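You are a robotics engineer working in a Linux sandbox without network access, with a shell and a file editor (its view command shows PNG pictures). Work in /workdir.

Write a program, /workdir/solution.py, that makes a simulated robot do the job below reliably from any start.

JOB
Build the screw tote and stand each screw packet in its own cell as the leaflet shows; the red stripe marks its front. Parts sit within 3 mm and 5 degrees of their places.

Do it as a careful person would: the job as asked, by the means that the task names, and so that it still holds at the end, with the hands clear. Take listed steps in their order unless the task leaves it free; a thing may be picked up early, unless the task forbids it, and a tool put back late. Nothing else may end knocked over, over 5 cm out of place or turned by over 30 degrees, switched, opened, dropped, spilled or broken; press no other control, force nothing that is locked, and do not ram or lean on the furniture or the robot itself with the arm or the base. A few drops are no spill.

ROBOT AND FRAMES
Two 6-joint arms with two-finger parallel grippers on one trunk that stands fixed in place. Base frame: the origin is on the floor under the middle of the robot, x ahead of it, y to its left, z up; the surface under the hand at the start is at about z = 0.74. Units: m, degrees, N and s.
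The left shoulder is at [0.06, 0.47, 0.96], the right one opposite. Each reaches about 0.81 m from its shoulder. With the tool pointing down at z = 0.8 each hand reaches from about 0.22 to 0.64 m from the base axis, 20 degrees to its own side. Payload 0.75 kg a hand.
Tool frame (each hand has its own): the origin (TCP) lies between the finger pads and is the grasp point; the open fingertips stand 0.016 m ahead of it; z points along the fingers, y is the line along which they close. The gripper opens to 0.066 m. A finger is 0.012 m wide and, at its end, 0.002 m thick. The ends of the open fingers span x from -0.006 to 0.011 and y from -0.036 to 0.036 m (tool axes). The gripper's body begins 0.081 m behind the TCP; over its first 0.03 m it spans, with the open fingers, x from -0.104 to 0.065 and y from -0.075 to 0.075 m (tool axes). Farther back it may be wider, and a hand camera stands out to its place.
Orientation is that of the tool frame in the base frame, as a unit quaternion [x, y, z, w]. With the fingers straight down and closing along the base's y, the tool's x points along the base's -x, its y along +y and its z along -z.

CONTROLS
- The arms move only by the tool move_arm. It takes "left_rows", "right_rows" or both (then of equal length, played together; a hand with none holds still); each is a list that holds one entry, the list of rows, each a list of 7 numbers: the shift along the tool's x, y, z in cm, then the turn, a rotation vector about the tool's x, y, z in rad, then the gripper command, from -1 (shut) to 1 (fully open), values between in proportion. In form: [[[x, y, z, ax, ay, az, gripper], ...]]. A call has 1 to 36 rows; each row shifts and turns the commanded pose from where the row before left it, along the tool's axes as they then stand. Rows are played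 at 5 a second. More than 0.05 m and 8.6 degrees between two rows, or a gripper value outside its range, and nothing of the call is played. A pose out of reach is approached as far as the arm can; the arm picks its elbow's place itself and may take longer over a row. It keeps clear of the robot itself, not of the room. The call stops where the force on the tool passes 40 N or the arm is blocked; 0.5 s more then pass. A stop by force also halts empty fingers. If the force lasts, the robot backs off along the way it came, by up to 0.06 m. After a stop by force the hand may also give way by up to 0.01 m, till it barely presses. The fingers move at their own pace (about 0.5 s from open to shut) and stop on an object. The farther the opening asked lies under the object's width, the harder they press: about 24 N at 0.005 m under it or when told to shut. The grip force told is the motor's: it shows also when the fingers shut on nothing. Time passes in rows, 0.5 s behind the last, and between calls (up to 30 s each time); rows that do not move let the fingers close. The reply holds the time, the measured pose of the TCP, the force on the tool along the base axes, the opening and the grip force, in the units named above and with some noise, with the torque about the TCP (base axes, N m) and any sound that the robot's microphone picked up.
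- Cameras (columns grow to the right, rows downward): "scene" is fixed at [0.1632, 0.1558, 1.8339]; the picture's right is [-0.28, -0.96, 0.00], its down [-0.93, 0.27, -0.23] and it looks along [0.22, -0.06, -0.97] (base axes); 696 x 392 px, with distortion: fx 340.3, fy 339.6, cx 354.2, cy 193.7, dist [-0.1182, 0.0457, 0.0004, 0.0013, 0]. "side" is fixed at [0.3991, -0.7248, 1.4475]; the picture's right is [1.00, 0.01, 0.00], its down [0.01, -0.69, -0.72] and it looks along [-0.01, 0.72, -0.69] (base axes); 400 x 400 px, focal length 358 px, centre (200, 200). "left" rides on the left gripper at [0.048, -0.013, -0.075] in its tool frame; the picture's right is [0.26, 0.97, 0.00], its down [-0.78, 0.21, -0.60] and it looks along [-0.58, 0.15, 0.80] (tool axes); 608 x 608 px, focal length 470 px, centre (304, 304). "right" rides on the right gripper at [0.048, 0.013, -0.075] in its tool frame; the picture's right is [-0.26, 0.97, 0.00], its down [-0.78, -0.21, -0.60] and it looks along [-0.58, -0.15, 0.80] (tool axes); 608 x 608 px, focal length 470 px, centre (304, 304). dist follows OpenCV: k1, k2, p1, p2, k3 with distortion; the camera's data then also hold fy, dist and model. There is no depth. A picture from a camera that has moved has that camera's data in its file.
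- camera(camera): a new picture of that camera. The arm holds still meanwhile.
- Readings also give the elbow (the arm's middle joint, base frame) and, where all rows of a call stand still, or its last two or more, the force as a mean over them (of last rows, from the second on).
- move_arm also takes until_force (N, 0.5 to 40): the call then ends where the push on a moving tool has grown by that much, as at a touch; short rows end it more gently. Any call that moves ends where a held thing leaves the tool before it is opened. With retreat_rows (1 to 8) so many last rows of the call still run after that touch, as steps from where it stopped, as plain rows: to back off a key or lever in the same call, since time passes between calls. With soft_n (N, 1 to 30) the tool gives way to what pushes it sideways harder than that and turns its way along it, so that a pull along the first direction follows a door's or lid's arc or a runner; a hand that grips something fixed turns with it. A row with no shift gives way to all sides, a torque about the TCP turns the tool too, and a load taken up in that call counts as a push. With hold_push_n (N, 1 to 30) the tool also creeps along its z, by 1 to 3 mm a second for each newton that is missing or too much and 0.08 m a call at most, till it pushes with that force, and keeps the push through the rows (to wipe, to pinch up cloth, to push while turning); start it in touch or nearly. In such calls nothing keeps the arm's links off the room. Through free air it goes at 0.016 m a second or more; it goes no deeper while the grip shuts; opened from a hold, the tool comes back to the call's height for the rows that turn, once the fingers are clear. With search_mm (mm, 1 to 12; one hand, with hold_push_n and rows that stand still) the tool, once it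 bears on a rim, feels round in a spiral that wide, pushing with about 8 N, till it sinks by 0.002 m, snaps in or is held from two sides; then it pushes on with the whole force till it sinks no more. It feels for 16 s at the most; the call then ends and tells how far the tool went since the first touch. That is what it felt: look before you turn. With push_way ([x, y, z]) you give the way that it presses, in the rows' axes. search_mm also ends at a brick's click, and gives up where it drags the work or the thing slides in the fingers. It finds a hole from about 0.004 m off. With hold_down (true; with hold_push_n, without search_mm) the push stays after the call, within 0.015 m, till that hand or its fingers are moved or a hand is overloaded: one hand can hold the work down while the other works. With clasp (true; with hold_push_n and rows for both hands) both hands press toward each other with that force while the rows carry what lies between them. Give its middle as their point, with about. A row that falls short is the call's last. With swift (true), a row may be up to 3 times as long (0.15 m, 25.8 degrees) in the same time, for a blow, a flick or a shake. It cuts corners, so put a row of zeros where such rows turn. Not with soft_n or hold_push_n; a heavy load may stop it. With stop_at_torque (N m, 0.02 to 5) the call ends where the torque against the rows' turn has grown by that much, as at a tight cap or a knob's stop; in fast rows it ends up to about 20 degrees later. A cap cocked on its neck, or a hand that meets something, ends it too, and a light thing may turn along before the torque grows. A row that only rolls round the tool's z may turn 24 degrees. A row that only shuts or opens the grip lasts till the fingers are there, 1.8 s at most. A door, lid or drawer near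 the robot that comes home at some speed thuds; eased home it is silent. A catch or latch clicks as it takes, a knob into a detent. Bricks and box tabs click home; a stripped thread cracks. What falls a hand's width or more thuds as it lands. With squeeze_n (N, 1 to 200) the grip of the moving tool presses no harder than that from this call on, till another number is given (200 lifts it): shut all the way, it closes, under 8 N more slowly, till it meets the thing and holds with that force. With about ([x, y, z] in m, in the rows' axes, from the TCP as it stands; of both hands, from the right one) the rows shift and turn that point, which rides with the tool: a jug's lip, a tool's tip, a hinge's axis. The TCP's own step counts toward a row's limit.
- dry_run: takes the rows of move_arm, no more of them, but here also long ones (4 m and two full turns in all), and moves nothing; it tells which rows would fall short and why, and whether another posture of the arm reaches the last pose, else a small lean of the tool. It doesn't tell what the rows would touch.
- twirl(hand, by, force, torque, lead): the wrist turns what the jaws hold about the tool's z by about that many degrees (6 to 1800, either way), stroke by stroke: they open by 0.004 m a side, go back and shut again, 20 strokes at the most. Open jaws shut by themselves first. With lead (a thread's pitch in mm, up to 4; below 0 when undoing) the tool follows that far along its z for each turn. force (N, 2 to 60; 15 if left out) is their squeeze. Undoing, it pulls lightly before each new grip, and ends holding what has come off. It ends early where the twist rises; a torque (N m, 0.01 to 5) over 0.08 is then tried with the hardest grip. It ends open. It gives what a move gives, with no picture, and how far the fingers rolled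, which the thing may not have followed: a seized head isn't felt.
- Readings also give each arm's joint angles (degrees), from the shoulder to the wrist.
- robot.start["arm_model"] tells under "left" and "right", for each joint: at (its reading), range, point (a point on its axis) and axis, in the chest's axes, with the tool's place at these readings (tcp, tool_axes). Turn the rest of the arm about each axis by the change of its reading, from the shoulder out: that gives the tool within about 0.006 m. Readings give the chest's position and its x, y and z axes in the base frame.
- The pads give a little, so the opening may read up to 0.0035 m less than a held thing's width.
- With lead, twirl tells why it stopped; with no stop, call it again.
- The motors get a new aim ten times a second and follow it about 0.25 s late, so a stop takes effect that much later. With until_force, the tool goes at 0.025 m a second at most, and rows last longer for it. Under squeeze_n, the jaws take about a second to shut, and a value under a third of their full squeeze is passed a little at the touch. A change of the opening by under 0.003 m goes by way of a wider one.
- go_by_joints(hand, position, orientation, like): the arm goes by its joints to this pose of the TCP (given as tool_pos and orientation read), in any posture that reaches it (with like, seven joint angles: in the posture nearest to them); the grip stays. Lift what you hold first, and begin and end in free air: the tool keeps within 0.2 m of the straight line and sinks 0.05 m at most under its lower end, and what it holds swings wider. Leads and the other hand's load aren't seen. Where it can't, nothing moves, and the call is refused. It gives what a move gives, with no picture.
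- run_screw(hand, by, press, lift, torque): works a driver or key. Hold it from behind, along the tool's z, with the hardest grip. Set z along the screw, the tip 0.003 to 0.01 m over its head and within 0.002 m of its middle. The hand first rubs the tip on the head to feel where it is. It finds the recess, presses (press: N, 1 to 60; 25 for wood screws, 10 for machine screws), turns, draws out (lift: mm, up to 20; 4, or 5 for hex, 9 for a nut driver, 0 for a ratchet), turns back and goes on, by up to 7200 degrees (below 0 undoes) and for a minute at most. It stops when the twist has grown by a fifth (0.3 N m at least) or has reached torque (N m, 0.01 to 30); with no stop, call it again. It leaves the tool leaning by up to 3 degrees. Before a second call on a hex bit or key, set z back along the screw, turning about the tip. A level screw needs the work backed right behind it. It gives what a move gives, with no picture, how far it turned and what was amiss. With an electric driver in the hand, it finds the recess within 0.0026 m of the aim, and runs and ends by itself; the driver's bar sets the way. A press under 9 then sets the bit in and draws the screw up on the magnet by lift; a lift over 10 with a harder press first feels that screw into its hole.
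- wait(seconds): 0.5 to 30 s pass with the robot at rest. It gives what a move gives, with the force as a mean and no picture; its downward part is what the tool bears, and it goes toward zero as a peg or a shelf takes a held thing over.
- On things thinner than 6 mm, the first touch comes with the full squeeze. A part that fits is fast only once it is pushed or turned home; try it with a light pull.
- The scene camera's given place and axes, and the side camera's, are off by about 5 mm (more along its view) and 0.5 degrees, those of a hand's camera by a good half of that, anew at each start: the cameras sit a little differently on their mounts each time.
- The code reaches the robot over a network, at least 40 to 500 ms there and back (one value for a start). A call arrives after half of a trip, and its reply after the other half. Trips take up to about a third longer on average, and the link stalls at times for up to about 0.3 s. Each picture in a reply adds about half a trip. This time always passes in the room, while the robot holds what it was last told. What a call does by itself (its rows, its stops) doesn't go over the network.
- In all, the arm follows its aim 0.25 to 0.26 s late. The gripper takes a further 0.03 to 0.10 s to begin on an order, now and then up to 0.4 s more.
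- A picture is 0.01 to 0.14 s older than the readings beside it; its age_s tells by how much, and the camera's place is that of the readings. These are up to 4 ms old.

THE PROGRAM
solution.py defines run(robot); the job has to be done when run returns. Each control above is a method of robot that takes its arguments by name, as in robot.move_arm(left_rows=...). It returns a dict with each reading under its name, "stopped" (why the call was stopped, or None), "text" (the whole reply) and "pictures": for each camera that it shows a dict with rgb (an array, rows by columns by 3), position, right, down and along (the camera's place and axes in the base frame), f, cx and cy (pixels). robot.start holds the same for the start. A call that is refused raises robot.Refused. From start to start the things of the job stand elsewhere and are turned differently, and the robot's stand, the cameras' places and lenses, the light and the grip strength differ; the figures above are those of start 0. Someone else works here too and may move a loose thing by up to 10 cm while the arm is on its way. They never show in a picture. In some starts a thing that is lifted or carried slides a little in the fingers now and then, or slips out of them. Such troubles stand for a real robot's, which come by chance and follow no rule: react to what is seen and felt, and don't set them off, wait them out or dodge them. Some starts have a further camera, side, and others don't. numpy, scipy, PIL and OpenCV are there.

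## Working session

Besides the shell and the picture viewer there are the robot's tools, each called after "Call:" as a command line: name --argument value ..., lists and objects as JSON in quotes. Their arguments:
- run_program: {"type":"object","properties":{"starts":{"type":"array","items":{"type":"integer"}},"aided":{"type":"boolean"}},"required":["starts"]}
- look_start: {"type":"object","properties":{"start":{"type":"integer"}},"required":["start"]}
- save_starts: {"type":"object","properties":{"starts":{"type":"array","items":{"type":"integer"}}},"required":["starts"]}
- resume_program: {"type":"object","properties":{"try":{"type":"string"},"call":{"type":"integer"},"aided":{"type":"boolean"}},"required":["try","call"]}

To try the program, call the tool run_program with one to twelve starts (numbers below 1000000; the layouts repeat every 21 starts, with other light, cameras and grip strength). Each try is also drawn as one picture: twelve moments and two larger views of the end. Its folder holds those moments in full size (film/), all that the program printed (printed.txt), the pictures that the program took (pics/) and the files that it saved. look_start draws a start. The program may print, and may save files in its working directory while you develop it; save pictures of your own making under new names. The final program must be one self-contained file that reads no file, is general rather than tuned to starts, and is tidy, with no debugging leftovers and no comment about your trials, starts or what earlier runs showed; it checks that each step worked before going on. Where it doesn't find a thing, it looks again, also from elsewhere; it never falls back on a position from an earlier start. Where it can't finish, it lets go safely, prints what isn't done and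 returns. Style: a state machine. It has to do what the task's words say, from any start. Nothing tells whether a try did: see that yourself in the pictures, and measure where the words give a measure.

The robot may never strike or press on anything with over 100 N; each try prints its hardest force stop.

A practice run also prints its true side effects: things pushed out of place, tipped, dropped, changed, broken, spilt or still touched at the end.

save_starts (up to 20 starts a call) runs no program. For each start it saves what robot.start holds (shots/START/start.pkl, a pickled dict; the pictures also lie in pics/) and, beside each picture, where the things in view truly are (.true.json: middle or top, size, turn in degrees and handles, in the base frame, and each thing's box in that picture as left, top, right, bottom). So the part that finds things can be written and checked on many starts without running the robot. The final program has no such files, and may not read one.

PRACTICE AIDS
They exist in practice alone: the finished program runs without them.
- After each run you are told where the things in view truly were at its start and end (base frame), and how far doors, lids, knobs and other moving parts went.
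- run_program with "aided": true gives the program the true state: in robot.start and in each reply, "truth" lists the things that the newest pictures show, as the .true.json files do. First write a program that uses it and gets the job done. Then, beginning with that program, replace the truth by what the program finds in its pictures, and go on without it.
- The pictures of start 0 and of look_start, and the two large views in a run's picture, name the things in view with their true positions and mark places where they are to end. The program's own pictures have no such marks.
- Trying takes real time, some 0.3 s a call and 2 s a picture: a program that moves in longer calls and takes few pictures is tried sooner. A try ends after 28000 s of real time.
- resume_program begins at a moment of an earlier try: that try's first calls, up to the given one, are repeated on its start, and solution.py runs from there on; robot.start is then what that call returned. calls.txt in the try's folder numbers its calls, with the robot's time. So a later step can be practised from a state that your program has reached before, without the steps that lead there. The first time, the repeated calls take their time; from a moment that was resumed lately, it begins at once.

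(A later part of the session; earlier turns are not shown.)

```bash
cd /workdir && cat src/d_vision.py
```

```text
# ---------------------------------------------------------------------------------------------
# Pictures
# ---------------------------------------------------------------------------------------------

DIRECTIONS = 8


def sample(image, pixels, how=cv2.INTER_LINEAR):
    flat = pixels.reshape(len(pixels), -1, 2).astype(np.float32)
    values = cv2.remap(image, flat, None, how, borderMode=cv2.BORDER_REPLICATE)
    return values.reshape(pixels.shape[:-1] + image.shape[2:])


def some(count, most):
    return np.unique(np.linspace(0, count - 1, min(count, most)).astype(int))


def anneal(guesses, rate, shake, blurs, count):
    """Random search: rates the guesses ever more sharply and breeds new ones from the best."""
    for blur in blurs[:-1]:
        best = guesses[np.argsort(-rate(guesses, blur))[:count // 25]]
        guesses = np.concatenate([best, shake(np.repeat(best, 24, 0), blur)])
    scores = rate(guesses, blurs[-1])
    return guesses[scores.argmax()], scores.max()


class View:
    """One picture with its camera, its tints and its edges."""

    def __init__(self, picture, frame):
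        self.frame = frame
        self.focal = np.array([picture['f'], picture.get('fy', picture['f'])])
        self.centre = np.array([picture['cx'], picture['cy']]) - .5
        self.distortion = picture.get('dist')
        self.raw = cv2.GaussianBlur(np.asarray(picture['rgb'], np.float32), (0, 0), .7)
        self.limit = np.array(self.raw.shape[1::-1]) - 1
        self.covered = np.pad(np.zeros(self.limit[::-1] - 5, np.uint8), 3, constant_values=1)

    def cover(self, points, margin, mask=None):
        """Marks the outline of these points as hidden."""
        local = carry(inverse(self.frame.pose), points)
        if local[:, 2].max() > .01:
            local[:, 2] = np.maximum(local[:, 2], .004)
            hull = cv2.convexHull(self.project(local).round().astype(np.int32))
            mask = self.covered if mask is None else mask
            cv2.fillConvexPoly(mask, hull, 1)
            cv2.polylines(mask, [hull], True, 1, max(1, 2 * margin))

    def cover_balls(self, centres, radii):
        local = carry(inverse(self.frame.pose), centres)
        for point, radius in zip(local, radii):
            if point[2] > .4 * norm(point):
                size = self.focal[0] * radius * norm(point) / point[2] ** 2
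                cv2.circle(self.covered, self.project(point).round().astype(int), int(size) + 2, 1, -1)

    def balance(self, table_points):
        """Scales the colours so that the table, which shows at these points, gets its usual grey."""
        pixels = self.pixels(table_points)
        pixels = pixels[self.shows(pixels)]
        colours = sample(self.raw, pixels) if len(pixels) > 30 else self.raw[::8, ::8].reshape(-1, 3)
        grey = colours[np.ptp(colours, axis=1) <= .3 * colours.max(1)]
        table = np.median(grey, 0) if len(grey) > 10 else np.array([120, 128, 131])
        self.image = (self.raw * [.47, .5, .515] / np.maximum(table, 10)).astype(np.float32)
        hue, self.saturation, self.value = cv2.split(cv2.cvtColor(self.image, cv2.COLOR_RGB2HSV))
        self.hue = (hue + 30) % 360 - 30
        self.tints = np.array([(self.hue > low) & (self.hue < high) & (self.saturation > least) & (self.value > .07)
                               for low, high, least in TINTS.values()])

    def tint(self, name):
        return self.tints[list(TINTS).index(name)]

    def edge_distance(self):
        """For each direction, how far each pixel is from an edge that runs that way."""
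        image = np.sqrt(self.image)
        along_x, along_y = cv2.Sobel(image, -1, 1, 0), cv2.Sobel(image, -1, 0, 1)
        strongest = (along_x ** 2 + along_y ** 2).argmax(2)[..., None]
        along_x, along_y = (np.take_along_axis(g, strongest, 2)[..., 0] * 1000 for g in (along_x, along_y))
        least = max(45, 3.2 * np.median(np.hypot(along_x, along_y)[::4, ::4]))
        edges = cv2.Canny(along_x.astype(np.int16), along_y.astype(np.int16), least, 1.8 * least, L2gradient=True) > 0
        direction = np.arctan2(along_y[edges], along_x[edges]) * DIRECTIONS / math.pi
        fields = []
        for i in range(DIRECTIONS):
            blank = np.ones(edges.shape, np.uint8)
            blank[edges] = np.abs((direction - i + DIRECTIONS / 2) % DIRECTIONS - DIRECTIONS / 2) > .9
            fields.append(cv2.distanceTransform(blank, cv2.DIST_L2, 3))
        return np.minimum(fields, 1000)

    def project(self, local):
        flat = local[..., :2] / np.maximum(local[..., 2:], 1e-3)
        if self.distortion is not None:
            k1, k2, p1, p2, k3 = self.distortion
            flat = np.clip(flat, -2, 2)
            square = dot(flat, flat)[..., None]
            skew = 2 * (flat @ [p2, p1])[..., None]
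            flat = flat * (1 + square * (k1 + square * (k2 + square * k3)) + skew) + square * [p2, p1]
        return flat * self.focal + self.centre

    def pixels(self, points):
        return self.project(carry(inverse(self.frame.pose), points))

    def ground(self, pixels, height):
        """Where the rays through these pixels meet a level."""
        matrix = np.array([[self.focal[0], 0, self.centre[0]], [0, self.focal[1], self.centre[1]], [0, 0, 1]])
        distortion = None if self.distortion is None else np.array(self.distortion, float)
        flat = cv2.undistortPoints(np.array(pixels, float).reshape(-1, 1, 2), matrix, distortion)[:, 0]
        pose = self.frame.pose
        rays = rotate(pose, np.c_[flat, np.ones(len(flat))])
        return pose[:3, 3] + rays * ((height - pose[2, 3]) / np.minimum(rays[:, 2], -1e-3))[:, None]

    def index(self, pixels):
        whole = np.clip(pixels + .5, 0, self.limit).astype(np.intp)
        return whole[..., 1], whole[..., 0]

    def shows(self, pixels):
        return self.covered[self.index(pixels)] == 0

    def nearness(self, pixels, normals, blur):
        """One on an edge that runs across the normal, falling to zero away from it."""
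        direction = np.round(np.arctan2(normals[..., 1], normals[..., 0]) * DIRECTIONS / math.pi).astype(int)
        return 1 / (1 + (self.edge_distance[(direction % DIRECTIONS, *self.index(pixels))] / blur) ** 2)

    def outline(self, shape, poses, chosen=slice(None)):
        """A shape's edge points in the camera's axes, their normals in the picture, whether they
        face the camera, and on which side the shape lies (zero where it is on both)."""
        local = inverse(self.frame.pose) @ poses
        edges, radius = shape.edges[chosen], shape.radius[chosen]
        points, tangents = carry(local, edges[:, 0]), rotate(local, edges[:, 1])
        sight = unit(inverse(local)[..., None, :3, 3] - edges[:, 0])
        across = unit(np.cross(tangents, points))
        first, second = dot(sight, edges[:, 2]), dot(sight, edges[:, 3])
        most, least = np.maximum(first, second), np.minimum(first, second)
        distinct = least * 6 * MM * self.focal[0] > np.minimum(2.5 * points[..., 2], 1.2)
        faces = (most > .05) & ((least < 0) | distinct) | (radius != 0)
        faces &= (np.abs(dot(sight, edges[:, 1])) < .96) & (points[..., 2] > .02)
        side = np.sign(dot(across, rotate(local, edges[:, 2] + edges[:, 3]))) * (least < 0) + np.sign(radius)
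        return points + radius[:, None] * across, unit(across[..., :2]), faces, side

    def visible(self, shape, pose, solids):
        """The numbers of the edge points that nothing hides."""
        points, _, faces, _ = self.outline(shape, pose)
        chosen = np.flatnonzero(faces & self.shows(self.project(points)))
        camera = self.frame.pose
        return chosen[~solids.hide(camera[:3, 3], carry(camera, points[chosen]))]

    def painted(self, thing, others):
        """The share of a thing that should show, and the share of that which has its tint."""
        points = carry(thing.pose, thing.shape.paint)
        pixels = self.pixels(points)
        shown = self.shows(pixels) & ~others.hide(self.frame.pose[:3, 3], points)
        right = self.tints[(thing.shape.paint_tint, *self.index(pixels))]
        return shown.mean(), right[shown].sum() / max(shown.sum(), 1)

    def groove(self, pose, solids):
        """Above zero if a groove shows on the +x face of a post at this pose, below zero if none does."""
        eye = self.frame.pose[:3, 3]
        sight = unit(carry(inverse(pose), eye) - [.011, 0, .03])
        total = 0
        for rims, along, weight in ((grid([11], (-3.5, 3.5), range(5, 42, 4)), Z, 2.5 * sight[0] - .3),
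                                    (grid((7.7, 8.6, 9.5), (-3.5, 3.5), [POST_TOP]), X, min(sight[2] - .4, .5))):
            points = carry(pose, rims * MM)
            pixels = self.pixels(points)
            normals = unit(self.pixels(points + rotate(pose, along) * MM) - pixels)[:, ::-1] * [1, -1]
            distance, found = self.trace(pixels, normals, 2, .035)
            shown = self.shows(pixels) & ~solids.hide(eye, points)
            total += np.clip(weight, 0, 1) * np.mean(shown * ((found & (np.abs(distance) < 1.2)) - .35))
        return 2 * total

    def trace(self, pixels, normals, reach, least=.017):
        """How far along each normal the nearest clear edge lies, and whether there is one."""
        steps = np.arange(-reach - 1, reach + 1.1, .5)
        line = pixels[:, None] + steps[:, None] * normals[:, None]
        sideways = (normals[:, ::-1] * [1, -1])[:, None]
        profile = sum(sample(self.image, line + k * sideways, cv2.INTER_CUBIC) for k in (-1.2, 0, 1.2)) / 3
        slope = norm(profile[:, 2:] - profile[:, :-2], axis=2)
        before, here, after = slope[:, :-2], slope[:, 1:-1], slope[:, 2:]
        contrast = here / (norm(profile[:, 2:-2], axis=2) + .25)
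        peak = (here >= before) & (here >= after) & (contrast > least)
        merit = peak * np.sqrt(np.minimum(contrast, .12)) * np.exp(-(steps[2:-2] / reach) ** 2)
        best = np.arange(len(pixels)), merit.argmax(1)
        bend = np.minimum(before[best] - 2 * here[best] + after[best], -1e-9)
        return steps[2:-2][best[1]] + np.clip(.25 * (before[best] - after[best]) / bend, -.25, .25), peak[best]

    def search(self, shape, guesses, taken, tumble=False, count=750):
        """The best pose of a shape near any of the guesses, and its score. Taken pixels tell nothing."""
        edges, dabs = some(len(shape.edges), 170), some(len(shape.paint), 70)
        pixel = np.median(norm(guesses[:, :3, 3] - self.frame.pose[:3, 3], axis=1)) / self.focal[0]
        unknown = (self.covered | taken) > 0

        def rate(poses, blur):
            points, normals, faces, side = self.outline(shape, poses, edges)
            pixels = self.project(points)
            weight = faces * (.5 + .5 * np.abs(side))
            near = np.where(unknown[self.index(pixels)], .3, self.nearness(pixels, normals, blur))
            at = self.index(self.pixels(carry(poses, shape.paint[dabs])))
            filled = np.where(unknown[at], .35, self.tints[(shape.paint_tint[dabs], *at)])
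            return dot(near, weight) / (weight.sum(1) + 1e-9) * filled.mean(1)

        def shake(poses, blur):
            steps = RANDOM.normal(size=(len(poses), 6)) * blur * pixel * (1 if tumble else np.array([1, 1, 0, 0, 0, 1]))
            arm = rotate(poses, shape.corners - shape.middle)
            steps[:, 3:] /= np.sqrt((dot(arm, arm)[..., None] - arm ** 2).max(1))
            middle = carry(poses, shape.middle)
            return shift(middle) @ motion(steps) @ shift(-middle) @ poses

        first = max(2.5, .14 * shape.size / pixel)
        return anneal(guesses, rate, shake, np.geomspace(first, 1.2, 9 if tumble else 5), count)


class Fit:
    """Fits the edges of some things to one picture, within what the belief allows."""

    def __init__(self, view, things, scenery):
        self.view, self.things, self.belief = view, things, view.frame.belief
        self.scenery = [thing for thing in scenery if thing not in things]
        self.start = self.belief.mean.copy()
        jacobian = np.vstack([thing.relative_jacobian(view.frame) for thing in things])
        values, vectors = np.linalg.eigh(jacobian @ self.belief.cov @ jacobian.T)
        sigmas = np.sqrt(np.maximum(values, 1e-12))
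        self.root = (vectors * sigmas).reshape(len(things), 6, -1)
        self.gain = self.belief.cov @ jacobian.T @ vectors / sigmas
        self.state = np.zeros(len(values))      # in standard deviations
        self.cov = np.eye(len(values))
        self.shares = {thing: (0, 0.0) for thing in things}
        self.count, self.quality = 0, 0.0
        try:
            if self.select() and self.capture():
                self.refine()
        finally:
            self.belief.mean = self.start.copy()

    def move_to(self, state):
        self.state = state
        self.belief.mean = self.start + self.gain @ state

    def select(self):
        solids = Solids.of(self.scenery + self.things)
        self.chosen = [self.view.visible(thing.shape, thing.pose, solids) for thing in self.things]
        self.count = sum(map(len, self.chosen))
        return self.count >= 10

    def flow(self, thing, root, points):
        """The pixels of points in the camera's axes, and how they move with the state."""
        local = inverse(self.view.frame.pose) @ thing.pose
        axes = local[:3, :3].T[:, None]
        moves = np.concatenate([axes + 0 * points, np.cross(axes, points - local[:3, 3])])
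        pixels = self.view.project(points)
        return pixels, np.moveaxis(self.view.project(points + 1e-5 * moves) - pixels, 0, -1) / 1e-5 @ root

    def edges(self):
        rows = []
        for number, (thing, root, chosen) in enumerate(zip(self.things, self.root, self.chosen)):
            points, normals, _, side = self.view.outline(thing.shape, thing.pose, chosen)
            segment = thing.shape.segment[chosen]
            rows.append((*self.flow(thing, root, points), normals, side, np.bincount(segment)[segment],
                         points[:, 2], np.full(len(chosen), number)))
        return map(np.concatenate, zip(*rows))

    def dabs(self):
        rows, camera, solids = [], self.view.frame.pose, Solids.of(self.scenery)
        for thing, root in zip(self.things, self.root):
            points = carry(thing.pose, thing.shape.paint)
            shown = self.view.shows(self.view.pixels(points)) & ~solids.hide(camera[:3, 3], points)
            rows.append((*self.flow(thing, root, carry(inverse(camera), points[shown])), thing.shape.paint_tint[shown]))
        return map(np.concatenate, zip(*rows))

    def capture(self):
        """Searches for the rough fit, where the doubt spans more than a few pixels."""
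        pixels, flow, normals = (a[some(len(a), 130)] for a in itertools.islice(self.edges(), 3))
        _, spans, ways = np.linalg.svd(np.einsum('ni,nik->nk', normals, flow) / math.sqrt(len(flow)), False)
        if spans[0] < 1.3:
            return True
        spans, ways = spans[:8], ways[:8]
        spots, spot_flow, tints = (a[some(len(a), 60)] for a in self.dabs())
        flow, spot_flow = flow @ ways.T, spot_flow @ ways.T

        def rate(states, blur):
            near = self.view.nearness(pixels + np.tensordot(states, flow, (1, 2)), normals, blur).mean(1)
            filled = self.view.tints[(tints, *self.view.index(spots + np.tensordot(states, spot_flow, (1, 2))))]
            return near + .5 * filled.sum(1) / (len(tints) + 3) - .004 * dot(states, states)

        def shake(states, blur):
            return states + RANDOM.normal(size=states.shape) * np.minimum(.5 * blur / (spans + 1e-9), .5)

        first = max(2.0, min(spans[0] / 3, 12))
        guesses = RANDOM.normal(size=(3000 if spans[0] > 5 else 750, len(spans))) * np.minimum(spans / first, 1.2)
        guesses[0] = 0
        best, _ = anneal(guesses, rate, shake, np.geomspace(first, 1.5, 3 + int(2.5 * math.log(first))), 750)
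        self.move_to(best @ ways)
        return self.select()

    def refine(self):
        for reach in (3.5, 2.5, 2, 2):
            pixels, flow, normals, side, peers, depth, owner = self.edges()
            distance, found = self.view.trace(pixels, normals, reach)
            swell = .25 * side[:, None] * (owner[:, None] == np.arange(len(self.things)))
            slopes = np.c_[np.einsum('ni,nik->nk', normals, flow), swell]
            state = np.r_[self.state, np.zeros(len(self.things))]
            wanted = distance + slopes @ state
            trust = found / (.4 ** 2 + peers * (.2 ** 2 + (.06 * MM * self.view.focal[0] / depth) ** 2))
            for scale in (reach / 2, reach / 3, reach / 4):
                weight = trust / (1 + ((wanted - slopes @ state) / scale) ** 2)
                cov = np.linalg.inv(np.eye(len(state)) + slopes.T * weight @ slopes)
                state = cov @ (slopes.T @ (weight * wanted))
            self.move_to(state[:len(self.state)])
        self.cov = cov[:len(self.state), :len(self.state)]
        good = found & (np.abs(wanted - slopes @ state) < np.maximum(.8, .25 * MM * self.view.focal[0] / depth))
        self.quality = good.mean()
        self.shares = {thing: ((owner == i).sum(), good[owner == i].sum() / max((owner == i).sum(), 1))
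                       for i, thing in enumerate(self.things)}

    @property
    def merit(self):
        return self.quality - .003 * self.state @ self.state

    def accept(self):
        self.belief.mean = self.start + self.gain @ self.state
        self.belief.cov -= self.gain @ (np.eye(len(self.cov)) - self.cov) @ self.gain.T
        self.belief.cov = (self.belief.cov + self.belief.cov.T) / 2
```

```bash
cd /workdir && cat src/e_arm.py
```

```text
# ---------------------------------------------------------------------------------------------
# The arms
# ---------------------------------------------------------------------------------------------

UPPER_ARM, FOREARM, HAND = np.array([.05955, 0, .3]), .3, .1997
JOINT_AXES = (2, 1, 1, 0, 1, 0)
LINKS = (IDENTITY, shift(UPPER_ARM) @ about(1, -math.pi / 2), shift(FOREARM * X), IDENTITY, IDENTITY,
         shift(HAND * X) @ about(1, math.pi / 2))
LOWEST, HIGHEST = np.array([[-165, -60, 30, -166, 12, -166], [165, 65, 160, 166, 119, 166]]) * DEG
OPEN = .066
FINGERTIP = np.array([2.9, 0, 16]) * MM
CAMERA_MOUNTS = {'left': motion(np.array([.04828, -.01274, -.07438, -.5445, -.4188, 1.2634])),
                 'right': motion(np.array([.04837, .01282, -.07484, -.4492, -.5831, 1.7600]))}
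# A finger's sections in mm: z, its inner and outer face, and its two rims.
FINGER = np.array([[16, 0, 1.5, -2.1, 7.9], [-30, 5, 22, -20, 17], [-41, 6.2, 25, -24, 22], [-50, 7, 26, -28, 30],
                   [-61, 7.5, 26, -30, 30], [-72, 7.5, 26, -21, 20]])
# Balls that hold the rest of the hand: x, y, z and radius in mm.
HAND_BALLS = np.array([*[(x, y, -85, 14) for x in (-9, 9) for y in range(-68, 69, 17)],
                       (52, -12, -86, 23), (52, 12, -86, 23), (30, 0, -105, 25), (-88, 0, -116, 32),
                       (-52, 0, -122, 28), (0, 0, -125, 42), (0, 0, -160, 44), (0, 0, -200, 48)]) * MM


def chain(joints):
    """The frames of the six joints and of the tool, from the shoulder."""
    frames = [np.broadcast_to(IDENTITY, joints.shape[:-1] + (4, 4))]
    for i, (axis, link) in enumerate(zip(JOINT_AXES, LINKS)):
        frames.append(frames[-1] @ about(axis, joints[..., i]) @ link)
    return frames


def unchain(pose):
    """The joint angles for a tool pose; the arm is stretched toward one that is out of reach."""
    wrist = pose[..., :3, 3] - HAND * pose[..., :3, 2]
    span, upper = np.clip(norm(wrist, axis=-1), .05, .603), norm(UPPER_ARM)
    waist, rise = np.arctan2(wrist[..., 1], wrist[..., 0]), np.arcsin(unit(wrist)[..., 2])
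    shoulder = math.atan2(UPPER_ARM[2], UPPER_ARM[0]) - rise
    shoulder -= np.arccos((upper ** 2 + span ** 2 - FOREARM ** 2) / (2 * upper * span))
    pitch = np.arccos((FOREARM ** 2 + span ** 2 - upper ** 2) / (2 * FOREARM * span)) - rise
    rest = about(1, -pitch) @ about(2, -waist) @ pose @ about(1, -math.pi / 2)
    return np.stack([waist, shoulder, pitch + math.pi / 2 - shoulder, np.arctan2(rest[..., 1, 0], -rest[..., 2, 0]),
                     np.arccos(np.clip(rest[..., 0, 0], -1, 1)), np.arctan2(rest[..., 0, 1], rest[..., 0, 2])], -1)


def twists(frames):
    """The motion that each joint gives to everything beyond it."""
    axes = np.array([frame[:3, axis] for frame, axis in zip(frames, JOINT_AXES)])
    return np.c_[np.cross([frame[:3, 3] for frame in frames[:6]], axes), axes].T


def burden(joints):
    """The torque of the arm's own weight at each joint."""
    frames = chain(joints)
    torque, moves = np.zeros(6), twists(frames)
    for link, point, mass in ((2, (-.075, 0, .04), .8), (3, (-.115, 0, 0), .73), (6, (-.02, 0, -.1), .7)):
        lift = moves[2] + np.cross(moves[3:].T, carry(frames[link], np.array(point)))[:, 2]
        torque[:link] -= 9.81 * mass * lift[:link]
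    return torque


def finger_section(z, side, width):
    inner, outer, left, right = (np.interp(-z, -FINGER[:, 0], column) for column in FINGER.T[1:])
    return (grid((left, right), (inner, outer), [z]) * MM + width / 2 * Y) * [1, side, 1]


@functools.lru_cache(maxsize=256)
def hand_balls(width):
    balls = []
    for side, z in itertools.product((-1, 1), (15.3, 13, 10, 6, 1, -5, -12, -20, -29, -38, -47, -57, -66)):
        corners = finger_section(z, side, width)
        low, high = corners.min(0), corners.max(0)
        radius = (high[1] - low[1]) / 2
        balls += [(x, low[1] + radius, low[2], radius) for x in np.linspace(low[0] + radius, high[0] - radius, 3)]
    return np.vstack([balls, HAND_BALLS])


class Stopped(Trouble):
    """The robot ended a move early."""


class Arm:
    """An arm whose true pose differs from its readings, and whose joints stick within a dead band."""
    DRIFT = spread(.35, .08)

    def __init__(self, robot, belief, side):
        self.robot, self.belief, self.side = robot, belief, side
        self.outward = 1 if side == 'left' else -1
        self.signs = np.array([-self.outward, 1, 1, -self.outward, 1, -self.outward])
        self.shoulder = np.array([.06, .47 * self.outward, .96])
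        self.base = Frame(belief, None, shift(self.shoulder), spread((6, 6, 4), .35))
        self.zeros = belief.add(np.array([1.2, .7, .7, 3, 2.5, 3.5]) * DEG)
        self.sag = belief.add(np.array([.01, .05, .12, .3, .3, 1.5]) * DEG)
        self.drift = Frame(belief, self, IDENTITY, self.DRIFT)
        self.tool = Frame(belief, self.drift, IDENTITY, self.DRIFT)
        self.camera = Frame(belief, self.tool, CAMERA_MOUNTS[side], spread(3.3, .3))
        self.other = self.held = self.joints = self.command = self.lesson = None
        self.claims = []    # joint angles that the other arm has to leave room for
        self.grip = OPEN
        self.bias = np.zeros((2, 6))    # learnt: where each joint stops, going down and going up
        self.read(robot.start)

    @property
    def error(self):
        return self.belief.mean[self.zeros] + self.belief.mean[self.sag] * self.torque

    @property
    def pose(self):
        return self.base.pose @ chain(self.joints + self.error)[-1]

    def jacobian(self):
        out, moves = self.base.jacobian(), adjoint(self.base.pose) @ twists(chain(self.joints + self.error))
        out[:, self.zeros], out[:, self.sag] = moves, moves * self.torque
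        return out

    def tool_at(self, joints):
        return self.base.pose @ chain(joints + self.error)[-1] @ self.drift.local @ self.tool.local

    def solve(self, poses):
        """The readings that put the tool at these poses."""
        return unchain(inverse(self.base.pose) @ poses @ inverse(self.drift.local @ self.tool.local)) - self.error

    @staticmethod
    def leeway(joints):
        """How far the joints are inside their ranges; below zero the pose is out of reach."""
        return np.minimum(joints - LOWEST, HIGHEST - joints).min(-1)

    def balls(self, joints, width):
        """The middles and radii of balls that hold the hand and the arm."""
        frames, base, hand = chain(joints + self.error), self.base.pose, hand_balls(round(width, 4))
        steps = np.linspace(0, 1, 7)[:-1, None]
        middles = [carry(base @ frames[6], hand[:, :3]), carry(base @ frames[2], steps * FOREARM * X),
                   carry(base @ frames[2], (1 - steps) * [-UPPER_ARM[2], 0, UPPER_ARM[0]])[..., 3:, :]]
        return np.concatenate(middles, -2), np.r_[hand[:, 3], [.045] * 9]

    def note(self, joints, sigmas):
        moved = 0 if self.joints is None else norm(joints - self.joints)
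        self.joints, self.torque = joints, burden(joints)
        self.belief.fade(self.drift.slot, math.exp(-moved / 1.5), self.DRIFT)
        self.belief.fade(self.tool.slot, 0, sigmas)

    def read(self, reply):
        """Merges the joint readings with the tool's, whose noise is independent of theirs."""
        self.angles = list(reply[f'{self.side}_joint angles'])
        joints = np.delete(self.angles, 2) * DEG * self.signs
        told = shift(reply[f'{self.side}_tool_pos'])
        told[:3, :3] = Rotation.from_quat(reply[f'{self.side}_orientation']).as_matrix()
        frames, sigmas = chain(joints), spread(.3, .115)
        tool = shift(self.shoulder) @ frames[-1]
        slopes = np.vstack([adjoint(inverse(frames[-1])) @ twists(frames) / sigmas[:, None], np.eye(6) / (.06 * DEG)])
        self.note(joints + np.linalg.lstsq(slopes, np.r_[offset(tool, told) / sigmas, np.zeros(6)], None)[0],
                  spread(.27, .06))
        self.width = reply[f'{self.side}_width']

    def photograph(self):
        """A picture; its camera data tell the joints more finely than the readings do."""
        picture = self.robot.camera(camera=self.side)['pictures'][self.side]
        joints = unchain(shift(-self.shoulder) @ camera_pose(picture) @ inverse(CAMERA_MOUNTS[self.side]))
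        if np.abs(joints - self.joints).max() < 10 * DEG:
            self.note(joints, spread(.05, .015))
            self.learn(.85)
        return picture

    def band(self, joints):
        """How far each joint ends from its command, after going down and after going up."""
        load = burden(joints)[1]
        middle = np.array([0, -.1 + .235 * load, .25, 0, .1, 0]) * DEG
        half = np.array([.15, .42 + .118 * load, .45, .25, .25, .15]) * DEG
        return middle + np.array([half, -half]) + self.bias

    def neutral(self, joints):
        return joints - self.band(joints).mean(0)

    def sync(self):
        """Gives the arm a known command that leaves it where it is."""
        joints = self.neutral(self.joints)
        pose = shift(self.shoulder) @ chain(joints)[-1]
        self.read(self.robot.go_by_joints(hand=self.side, position=pose[:3, 3].tolist(), like=self.angles,
                                          orientation=Rotation.from_matrix(pose[:3, :3]).as_quat().tolist()))
        self.command = joints

    def send(self, commands):
        """Plays joint commands as rows of the tool. Returns the text of the last reply."""
        if self.command is None:
            self.sync()
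        points, self.lesson = [self.command], None
        for goal in commands:
            step = offset(chain(points[-1])[-1], chain(goal)[-1])
            points.extend(np.linspace(points[-1], goal, 2 + int(max(norm(step[:3]) / .046, norm(step[3:]) / .142)))[1:])
        poses = chain(np.array(points))[-1]
        rows = np.c_[offset(poses[:-1], poses[1:]) * [100, 100, 100, 1, 1, 1],
                     np.full(len(poses) - 1, np.clip(2 * self.grip / OPEN - 1, -1, 1))].tolist()
        for first in range(0, len(rows), 36):
            self.command = None
            reply = self.robot.move_arm(**{f'{self.side}_rows': [rows[first:first + 36]]})
            self.read(reply)
            self.other.read(reply)
            if reply['stopped'] or 'out of reach' in reply['text']:
                raise Stopped(f'the {self.side} arm stopped: {reply["stopped"] or "out of reach"}')
        self.command = points[-1]
        return reply['text']

    def commands(self, path):
        """The commands that lead the joints along a path, across their dead bands."""
        out, at, way = [], self.joints, np.zeros(6)
        for joints in path:
            moving = np.abs(joints - at) > .012 * DEG
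            way, at = np.where(moving, np.sign(joints - at), way), np.where(moving, joints, at)
            down, up = self.band(joints)
            out.append(joints - (down * (1 - way) + up * (1 + way)) / 2)
        return out, way

    def follow(self, path, free=True):
        """Moves along a path and ends in the middle of the dead band, where the arm does not creep."""
        commands, way = self.commands(path)
        text = self.send(commands + [commands[-1], self.neutral(path[-1])])
        self.lesson = (self.bias, path[-1], way) if free else None
        self.learn(.5)
        return text

    def learn(self, share):
        if self.lesson:
            bias, goal, way = self.lesson
            self.bias = bias + share * np.clip(self.joints - goal, -.6 * DEG, .6 * DEG) * [way < 0, way > 0]

    def line(self, pose, step, start):
        """The joints along a straight line to a tool pose."""
        whole = offset(start, pose)
        count = 1 + int((norm(whole[:3]) + .1 * norm(whole[3:])) / step)
        path = self.solve(start @ motion(np.linspace(0, 1, count + 1)[1:, None] * whole))
        if self.leeway(path).min() < -7 * DEG or np.abs(np.diff(path, axis=0)).max(initial=0) > 45 * DEG:
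            raise Trouble(f'the {self.side} arm cannot follow a line there')
        return path

    def glide(self, *poses, step=.012, free=True):
        starts = [self.tool.pose, *poses]
        return self.follow(np.concatenate([self.line(end, step, start) for start, end in zip(starts, poses)]), free)

    def settle(self, pose, within=.8 * MM):
        for _ in range(3):
            if norm(offset(self.tool.pose, pose)[:3]) > within:
                self.glide(pose)

    def set_grip(self, width):
        if width != self.grip:
            self.grip = width
            self.send([self.neutral(self.joints)] * 2)


def camera_pose(picture):
    pose = shift(picture['position'])
    pose[:3, :3] = Rotation.from_matrix(np.array([picture[k] for k in ('right', 'down', 'along')]).T).as_matrix()
    return pose
```

```bash
cd /workdir && cat src/f_room.py
```

```text
# ---------------------------------------------------------------------------------------------
# The room: finding the things and keeping track of them
# ---------------------------------------------------------------------------------------------

WORK_AREA = np.array([[.17, -.75], [.86, .8]])
BASE_PLATE = (Shape('plate', 'wood').box(200, 620, -100, 0), shift([-.03, 0, .835]))
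PEDESTAL = Shape('pedestal', 'wood').box(75, 75, -130, -20)
TABLE, LEAFLET_WIDTH = (.73, 1.3), .42
LEAFLET = functools.reduce(lambda shape, rise: shape.box(220, 100, rise, rise + 50, y=97 + .25 * rise, painted=False),
                           range(0, 300, 50), Shape('leaflet', 'wood'))
GOOD_FIT = .6      # the share of a thing's edge points that must lie on edges in the picture
ON_TABLE = spread((4, 4, .1), (.1, .1, 4))


class Room:
    def __init__(self, robot):
        self.robot, self.belief = robot, Belief()
        self.arms = left, right = [Arm(robot, self.belief, side) for side in ('left', 'right')]
        left.other, right.other = right, left
        self.overhead = Frame(self.belief, None, camera_pose(robot.start['pictures']['scene']), spread((5, 5, 10), .5))
        self.floor, self.rack, self.holder = (Thing(self.belief, shape) for shape in (FLOOR, RACK, HOLDER))
        self.boards = [Thing(self.belief, shape) for shape, _ in RACK_SLOTS]
        self.small = [Thing(self.belief, shape) for shape in (*PACKETS.values(), RAIL, RAIL, POST, POST, POST, POST)]
        self.things = [self.floor, self.rack, self.holder, *self.boards, *self.small]
        self.table = np.array([[.35, -.4], [.75, .5]])      # two corners of what is known to be table
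        self.leaflet = None     # its shape and pose

    @property
    def present(self):
        return [thing for thing in self.things if thing.found]

    def family(self, root):
        return [root] + [thing for thing in self.present if thing.parent is root]

    def solids(self, without=()):
        fixed = [BASE_PLATE] + [(PEDESTAL, shift(arm.shoulder)) for arm in self.arms]
        return Solids(fixed + [self.leaflet] * bool(self.leaflet) +
                      [(thing.shape, thing.pose) for thing in self.present if thing not in without])

    def inside_table(self, points):
        """How far the points lie inside the table's outline."""
        return np.minimum(points[..., :2] - self.table[0], self.table[1] - points[..., :2]).min(-1)

    def view(self, picture, frame):
        view = View(picture, frame)
        for arm in self.arms:
            own = frame is arm.camera
            margin = int(7 + 4 * arm.camera.doubt(arm.tool)[:3].max() / MM) if own else 1 + 3 * bool(frame.parent)
            for side, levels in itertools.product((-1, 1), itertools.pairwise(FINGER[:, 0])):
                corners = np.vstack([finger_section(z, side, arm.width) for z in levels])
                view.cover(carry(arm.tool.pose, corners), margin)
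            if not own:
                middles, radii = arm.balls(arm.joints, arm.width)
                view.cover_balls(middles[radii > .012], radii[radii > .012])
        points = grid(np.arange(.2, .85, .015), np.arange(-.6, .7, .015), [TABLE_Z])
        points = points[(self.inside_table(points) > .01) & view.shows(view.pixels(points))]
        points = points[some(len(points), 500)]
        view.balance(points[~self.solids().hide(frame.pose[:3, 3], points)])
        return view

    def overview(self):
        return self.view(self.robot.camera(camera='scene')['pictures']['scene'], self.overhead)

    def look(self, *arms):
        pictures = [arm.photograph() for arm in arms]
        return [self.view(picture, arm.camera) for picture, arm in zip(pictures, arms)]

    def map_table(self, view):
        """Finds the table's rims and the leaflet's foot in the overhead picture."""
        def step(points, way, low, high):
            ahead, behind = view.pixels(points + way), view.pixels(points - way)
            bright, dark = (np.clip(view.image[view.index(pixels)][..., 2], low, high) for pixels in (ahead, behind))
            return np.mean(np.clip(bright - dark, -.08, .08) * view.shows(ahead) * view.shows(behind), axis=-1)

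        xs, ys = np.arange(.19, .42, .004), np.arange(-.2, .3, .004)
        front = xs[step(xs[:, None, None] * X + grid([0], np.arange(-.4, .5, .01), [TABLE_Z]), .006 * X, .1, .45).argmax()]
        rims = ys[:, None, None] * Y + grid(front + np.arange(.03, .68, .01), [0], [TABLE_Z])
        middle = ys[sum(step(rims + side * TABLE[1] / 2 * Y, -side * .006 * Y, .1, .45) for side in (-1, 1)).argmax()]
        self.table = np.array([[front, middle - TABLE[1] / 2], [front + TABLE[0], middle + TABLE[1] / 2]])

        def rate(poses, blur):
            foot = carry(poses, grid(np.linspace(-1, 1, 60) * LEAFLET_WIDTH / 2, [0], [0]))
            return sum(step(foot, way * poses[:, None, :3, 1], .56, .7) for way in (blur, blur, .02, .05)) / 4

        def shake(poses, blur):
            return poses @ motion(RANDOM.normal(size=(len(poses), 6)) * blur * [2, .5, 0, 0, 0, 3])

        places = grid(front + np.arange(.25, .65, .02), middle + np.arange(-.3, .3, .04), np.arange(-20, 21, 5) * DEG)
        guesses = shift(places * [1, 1, 0] + TABLE_Z * Z) @ about(2, places[:, 2] - math.pi / 2)
        pose, score = anneal(guesses, rate, shake, (.025, .015, .01, .006, .004), 750)
        if score < .03:
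            raise Trouble('the leaflet is not in view')
        self.leaflet = LEAFLET, pose

    def taken(self, view, without):
        """The pixels that show known things."""
        mask = np.zeros_like(view.covered)
        for thing in self.present:
            if thing not in without:
                for corners in carry(thing.pose, thing.shape.corners).reshape(-1, 8, 3):
                    view.cover(corners, 1, mask)
        return mask

    def spot(self, view, shape, taken, attitudes=(IDENTITY,), level=TABLE_Z, near=None, count=2500):
        """The best pose of a shape that stands on a level, anywhere or near a point, and its score."""
        free = (view.tint(shape.tint) & ((taken | view.covered) == 0)).astype(np.uint8)
        depth = cv2.distanceTransform(free, cv2.DIST_L2, 3)
        pixels = np.argwhere(depth > 1.2)
        if len(pixels) < 4:
            return IDENTITY, 0
        pixels = pixels[RANDOM.integers(len(pixels), size=20000)]
        attitudes = np.array(attitudes)[RANDOM.integers(len(attitudes), size=len(pixels))]
        heights = level - rotate(attitudes, shape.corners - shape.middle)[..., 2].min(-1)
        points = view.ground(pixels[:, ::-1], heights)
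        keep = self.inside_table(points) > .008 if near is None else norm((points - near)[:, :2], axis=1) < shape.size
        keep &= (points[:, :2] > WORK_AREA[0]).all(1) & (points[:, :2] < WORK_AREA[1]).all(1)
        chosen = np.flatnonzero(keep)[:2 * count]
        chosen = chosen[~Solids([self.leaflet]).hide(view.frame.pose[:3, 3], points[chosen])]
        if not len(chosen):
            return IDENTITY, 0
        chosen = np.resize(chosen, count)
        guesses = shape.resting(about(2, RANDOM.uniform(0, 2 * math.pi, count)) @ attitudes[chosen], points[chosen], level)
        return view.search(shape, guesses, taken)

    def sight(self, view, thing, near=None):
        """The best pose of a thing on the table or in the holder, and its score."""
        shape = FULL_RACK if thing is self.rack else thing.shape
        options = [self.spot(view, shape, self.taken(view, [thing]), near=near)]
        if shape is POST and self.holder.found:
            holes = self.holder.pose @ shift(grid(HOLDER_HOLES, [0], [HOLDER_HEIGHT]) * MM)
            holes = holes if near is None else holes[norm((holes[:, :3, 3] - near)[:, :2], axis=1) < .025]
            if len(holes):
                options.append(view.search(shape, holes, self.taken(view, [thing, self.holder]), count=100))
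        return max(options, key=lambda option: option[1])

    def adopt(self, view, thing, pose):
        """Believes that the thing is where the picture shows it."""
        thing.reset(None, pose, ON_TABLE * [10, 10, 1, 1, 1, 5])
        pixel = norm(pose[:3, 3] - view.frame.pose[:3, 3]) / view.focal[0]
        error = 1.2 * pixel + MM
        thing.pin(view.frame, pose, [error, error, 1, 1, 1, 2 * error / thing.shape.size], shift(thing.middle))
        thing.found, thing.checked = True, False
        thing.facing[:] = 0

    def discover(self, view, thing):
        """Looks for a thing whose place is not known."""
        pose, thing.score = self.sight(view, thing)
        if thing.score > .4:
            self.adopt(view, thing, pose)
            if thing is self.rack:
                for board, (_, at) in zip(self.boards, RACK_SLOTS):
                    board.reset(thing, shift(at), spread((1, .5, .2), (1, .1, .3)))
                    board.found = board.checked = True
        return thing.found

    def examine(self, view, thing):
        """Settles from close by how a thing stands that has been seen from afar."""
        pose, score = self.sight(view, thing, thing.middle)
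        if score > .3:
            self.adopt(view, thing, pose)
            thing.checked = self.follow(view, [thing]).quality > GOOD_FIT
        return thing.checked

    def follow(self, view, things, slacks=()):
        """Fits things to a picture, allowing ever larger moves of the first if they do not fit well."""
        fit, cov = Fit(view, things, self.present), self.belief.cov
        for slack in slacks:
            if fit.quality < .85:
                self.belief.cov = cov.copy()
                things[0].loosen(*slack)
                wider = Fit(view, things, self.present)
                if wider.merit > max(fit.merit + .1, GOOD_FIT):
                    fit, cov = wider, self.belief.cov
                self.belief.cov = cov
        if fit.quality > GOOD_FIT:
            fit.accept()
            if view.frame.parent:
                self.vote(view, things[0])
        return fit

    def vote(self, view, thing):
        """Gathers evidence of which way a post's grooves or a packet's label face."""
        count = len(thing.facing)
        if count == 1:
            return
        turns = about(2, np.arange(count) * 2 * math.pi / count)
        solids, eye = Solids.of(self.present), view.frame.pose[:3, 3]
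        marks = np.zeros(count)
        for i, pose in enumerate(thing.pose @ turns):
            if thing.shape is POST:
                marks[i] = view.groove(pose, solids)
            elif rotate(pose, -Y) @ unit(eye - thing.middle) > .3:
                points = carry(pose, grid(range(-18, 19, 6), [-21], range(12, 50, 4)) * MM)
                pixels = view.pixels(points)
                at = view.index(pixels[view.shows(pixels) & ~solids.hide(eye, points)])
                marks[i] = (1 - 2.0 * view.tint(thing.shape.tint)[at]).sum() / 40
        thing.facing += marks + np.roll(marks, -1) if thing.shape is POST else marks
        best = thing.facing.argmax()
        if best:
            thing.relabel(turns[best])
            thing.facing = np.roll(thing.facing, -best)

    def confirm(self, view, thing):
        """Whether a hand's picture shows the thing about where it is believed to be."""
        if thing.checked or thing.shape.size > .06:
            thing.loosen(spread(.3, .3))
            slacks = [(spread((size, size, .1), (.1, .1, size / thing.shape.size / 15)), shift(thing.middle)) for size in (2, 8)]
            thing.checked = self.follow(view, self.family(thing), slacks).quality > GOOD_FIT
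        return thing.checked or thing.parent is None and self.examine(view, thing)

    def rest(self, thing):
        """Believes that a thing has come to rest on the table."""
        pose, flat = thing.pose, level(thing.pose)
        pose = thing.shape.resting(about(2, heading(pose @ inverse(flat))) @ flat, thing.middle)
        thing.reset(None, pose, spread(.1, .1))
        thing.loosen(spread((2, 2, 0), (0, 0, 2)), shift(thing.middle))

    def track(self, view, without=()):
        """Updates all that shows well in a hand's picture."""
        eye = view.frame.pose[:3, 3]
        for thing in self.present:
            if thing.parent is None and thing not in without and norm(thing.middle - eye) < .3 + 2 * thing.shape.size:
                group = self.family(thing)
                shown, _ = view.painted(thing, Solids.of(t for t in self.present if t not in group))
                if thing in (self.floor, self.rack):
                    if shown > .15:
                        thing.checked |= self.follow(view, group).quality > GOOD_FIT
                elif shown > .6 and thing.checked:
                    self.follow(view, [thing])
                elif shown > .9 and view.frame.doubt()[3:].max() < .7 * DEG:
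                    self.examine(view, thing)
```

```bash
cd /workdir && cat src/g_plan.py
```

```text
# ---------------------------------------------------------------------------------------------
# Planning: grasps, places to set things down, paths and views
# ---------------------------------------------------------------------------------------------

PINCH = FINGERTIP - 3 * MM * Z
STAND_OFF = .05
DOWN = about(1, math.pi)
TOOL_ATTITUDES = np.array([about(2, way) @ about(1, -lean) @ about(2, roll - way) @ DOWN
                           for lean in np.arange(0, 76, 15) * DEG for roll in np.arange(0, 360, 22.5) * DEG
                           for way in np.arange(0, 360 if lean else 1, 30) * DEG])
Grasps = collections.namedtuple('Grasps', 'poses widths costs')
Carry = collections.namedtuple('Carry', 'arm grasp width target final')


@functools.cache
def grasps(shape):
    """All tool poses, in the shape's axes, that pinch it."""
    poses, widths, costs = [], [], []
    own = Solids([(shape, IDENTITY)])
    for (point, closing, width, cost), side in itertools.product(shape.pinches, (-1, 1)):
        square = shift(point)
        ahead = X if closing[2] else -Z
        square[:3, :3] = np.array([np.cross(side * closing, ahead), side * closing, ahead]).T
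        tools = square @ about(1, np.arange(0, 360, 15) * DEG) @ shift(-PINCH)
        balls = hand_balls(round(width + 2 * MM, 4))
        room = own.distance(carry(tools, balls[:, :3]).reshape(-1, 3)).reshape(len(tools), -1) - balls[:, 3]
        for tool in tools[(room.min(1) > 0) | (shape is FLOOR)]:
            poses.append(tool)
            widths.append(width)
            costs.append(cost)
    return Grasps(np.array(poses), np.array(widths), np.array(costs))


def opening(shape, width):
    """How wide the fingers come up to a thing."""
    return min(width + (4.5 if shape is FLOOR else 11) * MM, OPEN)


def release(shape, width):
    """How wide the fingers leave a thing that sits in the tote."""
    return width + (2 if shape.kind == 'packet' else 7) * MM


class Planner:
    def __init__(self, room):
        self.room = room

    @staticmethod
    def gap(arm, joints, width, solids):
        """How near the arm comes to the solids or the table, for each set of joint angles."""
        middles, radii = arm.balls(joints, width)
        distance = solids.distance(middles.reshape(-1, 3), .11).reshape(middles.shape[:-1])
        return (np.minimum(distance, middles[..., 2] - TABLE_Z) - radii).min(-1)

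    @staticmethod
    def apart(arm, joints):
        """How near the arm comes to the other one."""
        other = arm.other
        mine, my_radii = arm.balls(joints, arm.grip)
        theirs, their_radii = other.balls(np.array([other.joints, *other.claims]), other.width)
        theirs, their_radii = np.concatenate(theirs), np.tile(their_radii, len(theirs))
        squares = dot(mine, mine)[..., None] + dot(theirs, theirs) - 2 * mine @ theirs.T
        return (np.sqrt(np.abs(squares)) - my_radii[:, None] - their_radii).min((-1, -2))

    def clearance(self, arm, path, solids):
        gaps = np.minimum(self.gap(arm, path, max(arm.grip, arm.width), solids), self.apart(arm, path) - .025)
        if arm.held:
            shape = arm.held.shape
            points = carry(arm.tool_at(path) @ arm.held.local, np.vstack([shape.corners, shape.edges[::3, 0]]))
            distance = solids.distance(points.reshape(-1, 3)).reshape(points.shape[:-1])
            gaps = np.minimum(gaps, np.minimum(distance, points[..., 2] - TABLE_Z).min(-1))
        return gaps

    @staticmethod
    def paced(arm, corners):
        """Joint angles, one set a row, that lead through the corners and ease in and out."""
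        fine = np.concatenate([np.linspace(a, b, 12) for a, b in itertools.pairwise(corners)])
        poses = arm.tool_at(fine)
        steps = offset(poses[:-1], poses[1:])
        rows = np.r_[0, np.cumsum(np.maximum(norm(steps[:, :3], axis=1) / .04, norm(steps[:, 3:], axis=1) / .13) + 1e-9)]
        count = int(rows[-1]) + 3
        pace = np.minimum(np.minimum(np.arange(count), np.arange(count)[::-1]) + 1, 3)
        return np.array([np.interp(np.cumsum(pace) / pace.sum() * rows[-1], rows, column) for column in fine.T]).T

    def route(self, arm, goal):
        """A free path to these joint angles, or None."""
        solids = self.room.solids([arm.held])
        ends = np.array([arm.joints, goal])
        tools, end_gaps = arm.tool_at(ends), self.clearance(arm, ends, solids)
        margin = .018 + min(2 * arm.tool.doubt()[:3].max(), .02)

        def via(pose):
            return np.clip(arm.solve(pose), LOWEST, HIGHEST)

        def detours():
            for a, b in sorted(itertools.product((0, .03, .06, .1, .15, .2), repeat=2), key=sum):
                yield [via(raised(tool, lift)) for tool, lift in zip(tools, (a, b)) if lift]
            for _ in range(80):
                first, last = (via(shift(RANDOM.uniform((-.07, -.07, .02), (.05, .07, .2))) @ tool) for tool in tools)
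                yield [first, np.clip((first + last) / 2 + RANDOM.normal(0, .3, 6), LOWEST, HIGHEST), last]

        for detour in detours():
            path = self.paced(arm, [ends[0], *detour, goal])
            dense = np.concatenate([path, (path[1:] + path[:-1]) / 2])
            away = norm(arm.tool_at(dense)[:, None, :3, 3] - tools[:, :3, 3], axis=2)
            if (self.clearance(arm, dense, solids) > np.minimum((end_gaps + .15 * away).min(1) - 3 * MM, margin)).all():
                return path
        return None

    def viewpoint(self, arm, points, distance, dislike=None, solids=None):
        """Joint angles from which the arm's camera sees the points; dislike rates the direction of sight."""
        target = points.mean(0)
        ray = unit(rotate(arm.camera.local, np.array([0, -.2, 1])))
        poses, costs = [], []
        for stretch in (1, 1.2, 1.45, 1.8, 2.3):
            pose = shift(target) @ TOOL_ATTITUDES @ shift(-arm.camera.local[:3, 3] - ray * distance * stretch)
            poses.append(pose)
            costs.append(2 * (stretch - 1) + .5 * (1 + pose[:, 2, 2]) + (dislike(rotate(pose, ray), pose) if dislike else 0))
        poses, costs = np.concatenate(poses), np.concatenate(costs)
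        joints = arm.solve(poses)
        costs = np.where(arm.leeway(joints) > 2 * DEG, costs + .15 * np.abs(joints - arm.joints).max(1), np.inf)
        obstacles, margin = self.room.solids(), .02 + min(3 * arm.tool.doubt()[:3].max(), .04)
        middles, radii = arm.other.balls(arm.other.joints, arm.other.width)
        best, least = None, np.inf
        for batch in np.array_split(np.argsort(costs), 80):
            batch = batch[costs[batch] < least]
            if not len(batch):
                break
            free = (self.apart(arm, joints[batch]) > .05) & (self.gap(arm, joints[batch], OPEN, obstacles) > margin)
            for i in batch[free]:
                eye = (poses[i] @ arm.camera.local)[:3, 3]
                rays = points - eye
                nearest = eye + np.clip((middles - eye) @ rays.T / dot(rays, rays), 0, 1)[..., None] * rays
                hidden = (norm(nearest - middles[:, None], axis=2) < radii[:, None]).any(0)
                cost = costs[i] + 4 * np.mean(hidden | (solids or obstacles).hide(eye, points))
                if cost < least:
                    best, least = joints[i], cost
        if best is None:
            raise Trouble(f'the {arm.side} hand finds no place to look from')
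        return best, least

    def ease(self, shape, poses):
        """For each pose, the cost of each arm's grasps as far as the joints go: [pose, arm and grasp]."""
        hold = grasps(shape)
        lean = np.arccos(np.clip(-poses[:, 2, :3] @ hold.poses[:, :3, 2].T, -1, 1))
        out = np.full((len(poses), 2, len(hold.poses)), np.inf)
        for side, arm in enumerate(self.room.arms):
            wrists = carry(poses, hold.poses[:, :3, 3] - HAND * hold.poses[:, :3, 2])
            which = np.nonzero((lean < 77 * DEG) & (norm(wrists - arm.shoulder, axis=2) < .615))
            joints = arm.solve(poses[which[0]] @ hold.poses[which[1]])
            leeway = arm.leeway(joints)
            cost = hold.costs[which[1]] + (lean[which] / (38 * DEG)) ** 2 + np.maximum(1 - leeway / (12 * DEG), 0) ** 2
            out[which[0], side, which[1]] = np.where(leeway > DEG, cost, np.inf)
        return out.reshape(len(poses), -1)

    def crowding(self, shape, pose, costs, solids, spread_to, rise=.025):
        """Adds to one pose's grasp costs what stands in the hand's way."""
        hold, costs = grasps(shape), costs.reshape(2, -1).copy()
        for (side, arm), width in itertools.product(enumerate(self.room.arms), np.unique(hold.widths)):
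            for step, lift, fingers, least in ((0, 0, spread_to(shape, width), .001), (0, rise, width, .001),
                                               (.02, 0, spread_to(shape, width), .001), (STAND_OFF, 0, width + .015, .004)):
                which = np.flatnonzero(np.isfinite(costs[side]) & (hold.widths == width))
                if len(which):
                    joints = arm.solve(raised(pose, lift) @ hold.poses[which] @ shift(-step * Z))
                    gap = np.where(arm.leeway(joints) > -DEG, self.gap(arm, joints, fingers, solids), -1)
                    costs[side, which] += np.where(gap > least, np.maximum(1 - gap / .008, 0) ** 2, np.inf)
        return costs.ravel()

    def places(self, thing, attitudes, reserved, prefer, count):
        """Free poses on the table, on so many spots, and what speaks against each."""
        cell, shape = .01, thing.shape
        xs, ys = (np.arange(*span, cell) for span in WORK_AREA.T)
        cells = grid(xs, ys, [TABLE_Z + .015])
        free = np.minimum(self.room.solids([thing]).distance(cells), self.room.inside_table(cells) + .01)
        free = np.minimum(free, Solids(reserved).distance(cells) - .02).reshape(len(xs), len(ys)).astype(np.float32)
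        spots = cells[free.ravel() > .035][::3]
        if not len(spots):
            raise Trouble('there is no free spot on the table')
        turns = (about(2, np.arange(0, 360, 30) * DEG)[:, None] @ np.array(attitudes)).reshape(-1, 4, 4)
        outline = rotate(turns, shape.edges[some(len(shape.edges), 40), 0] - shape.middle)
        outline = np.concatenate([outline, rotate(turns, shape.corners - shape.middle)], 1)
        gaps = sample(free, (((spots[:, None, None] + outline)[..., :2] - WORK_AREA[0]) / cell)[..., ::-1]).min(2)
        costs = np.where(gaps > .025, prefer(spots)[:, None] + 2 * np.maximum(1 - gaps / .055, 0), np.inf)
        chosen = []
        for i in np.argsort(costs.min(1)):
            if len(chosen) < count and norm(spots[chosen] - spots[i], axis=1).min(initial=1) > .055:
                chosen.append(i)
        spot, way = np.nonzero(np.isfinite(costs[chosen]))
        return shape.resting(turns[way], spots[chosen][spot]), costs[chosen][spot, way]

    def carry(self, thing, goals, goal_costs=0, rise=None, reserved=()):
        """The first move of the cheapest way to bring a thing to one of the goals, which are seats
        in the tote if they are entered from a rise. It may lead to a place for a new grasp."""
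        shape, solids = thing.shape, self.room.solids([thing])
        poses = np.concatenate([[thing.pose], goals])
        costs, tolls = self.ease(shape, poses), np.r_[np.inf, np.broadcast_to(goal_costs, len(goals))]
        checked, staged = set(), False
        while True:
            ends = slice(1, 1 + len(goals))
            steps = (1 if rise is None else 1.5) * costs[ends] + tolls[ends, None]
            layers = [(steps.min(0), steps.argmin(0) + 1, None)]
            for _ in range(2 * staged):
                onward = costs + layers[-1][0]
                steps = costs + (tolls + onward.min(1))[:, None]
                steps[:ends.stop] = np.inf
                layers.append((steps.min(0), steps.argmin(0), onward.argmin(1)))
            totals = np.array([costs[0] + layer[0] for layer in layers])
            depth, first = np.unravel_index(totals.argmin(), totals.shape)
            if totals.min() > 5 and not staged:
                attitudes = [level(goals[0]), level(thing.pose)]
                attitudes = attitudes[:1 + (attitudes[0][2, :3] @ attitudes[1][2, :3] < .9)]
                middle = (thing.middle + 2 * goals[:, :3, 3].mean(0)) / 3
                more, toll = self.places(thing, attitudes, reserved, lambda spots: 2 * norm(spots - middle, axis=1), 30)
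                poses, tolls, staged = np.concatenate([poses, more]), np.r_[tolls, toll + 3.5], True
                costs = np.concatenate([costs, self.ease(shape, more)])
                continue
            if not np.isfinite(totals.min()):
                raise Trouble(f'no way is found to move the {thing.name}')
            stops, grasp = [0], first
            for _, where, next_grasp in layers[depth::-1]:
                stops.append(where[grasp])
                grasp = None if next_grasp is None else next_grasp[stops[-1]]
            if checked.issuperset(stops):
                hold = grasps(shape)
                side, index = divmod(first, len(hold.poses))
                self.note = (round(totals.min(), 1), depth)
                return Carry(self.room.arms[side], hold.poses[index], hold.widths[index], poses[stops[1]], depth == 0)
            for i in set(stops) - checked:
                seat = rise is not None and ends.start <= i < ends.stop
                costs[i] = self.crowding(shape, poses[i], costs[i], solids, *((release, rise) if seat else (opening,)))
                checked.add(i)


def level(pose):
    """The turn that keeps the same face of a thing up, laid square to the room."""
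    up = np.round(pose[2, :3] / np.abs(pose[2, :3]).max() * .5001)
    out = IDENTITY.copy()
    out[:3, :3] = [np.roll(up, 1), np.cross(up, np.roll(up, 1)), up]
    return out
```

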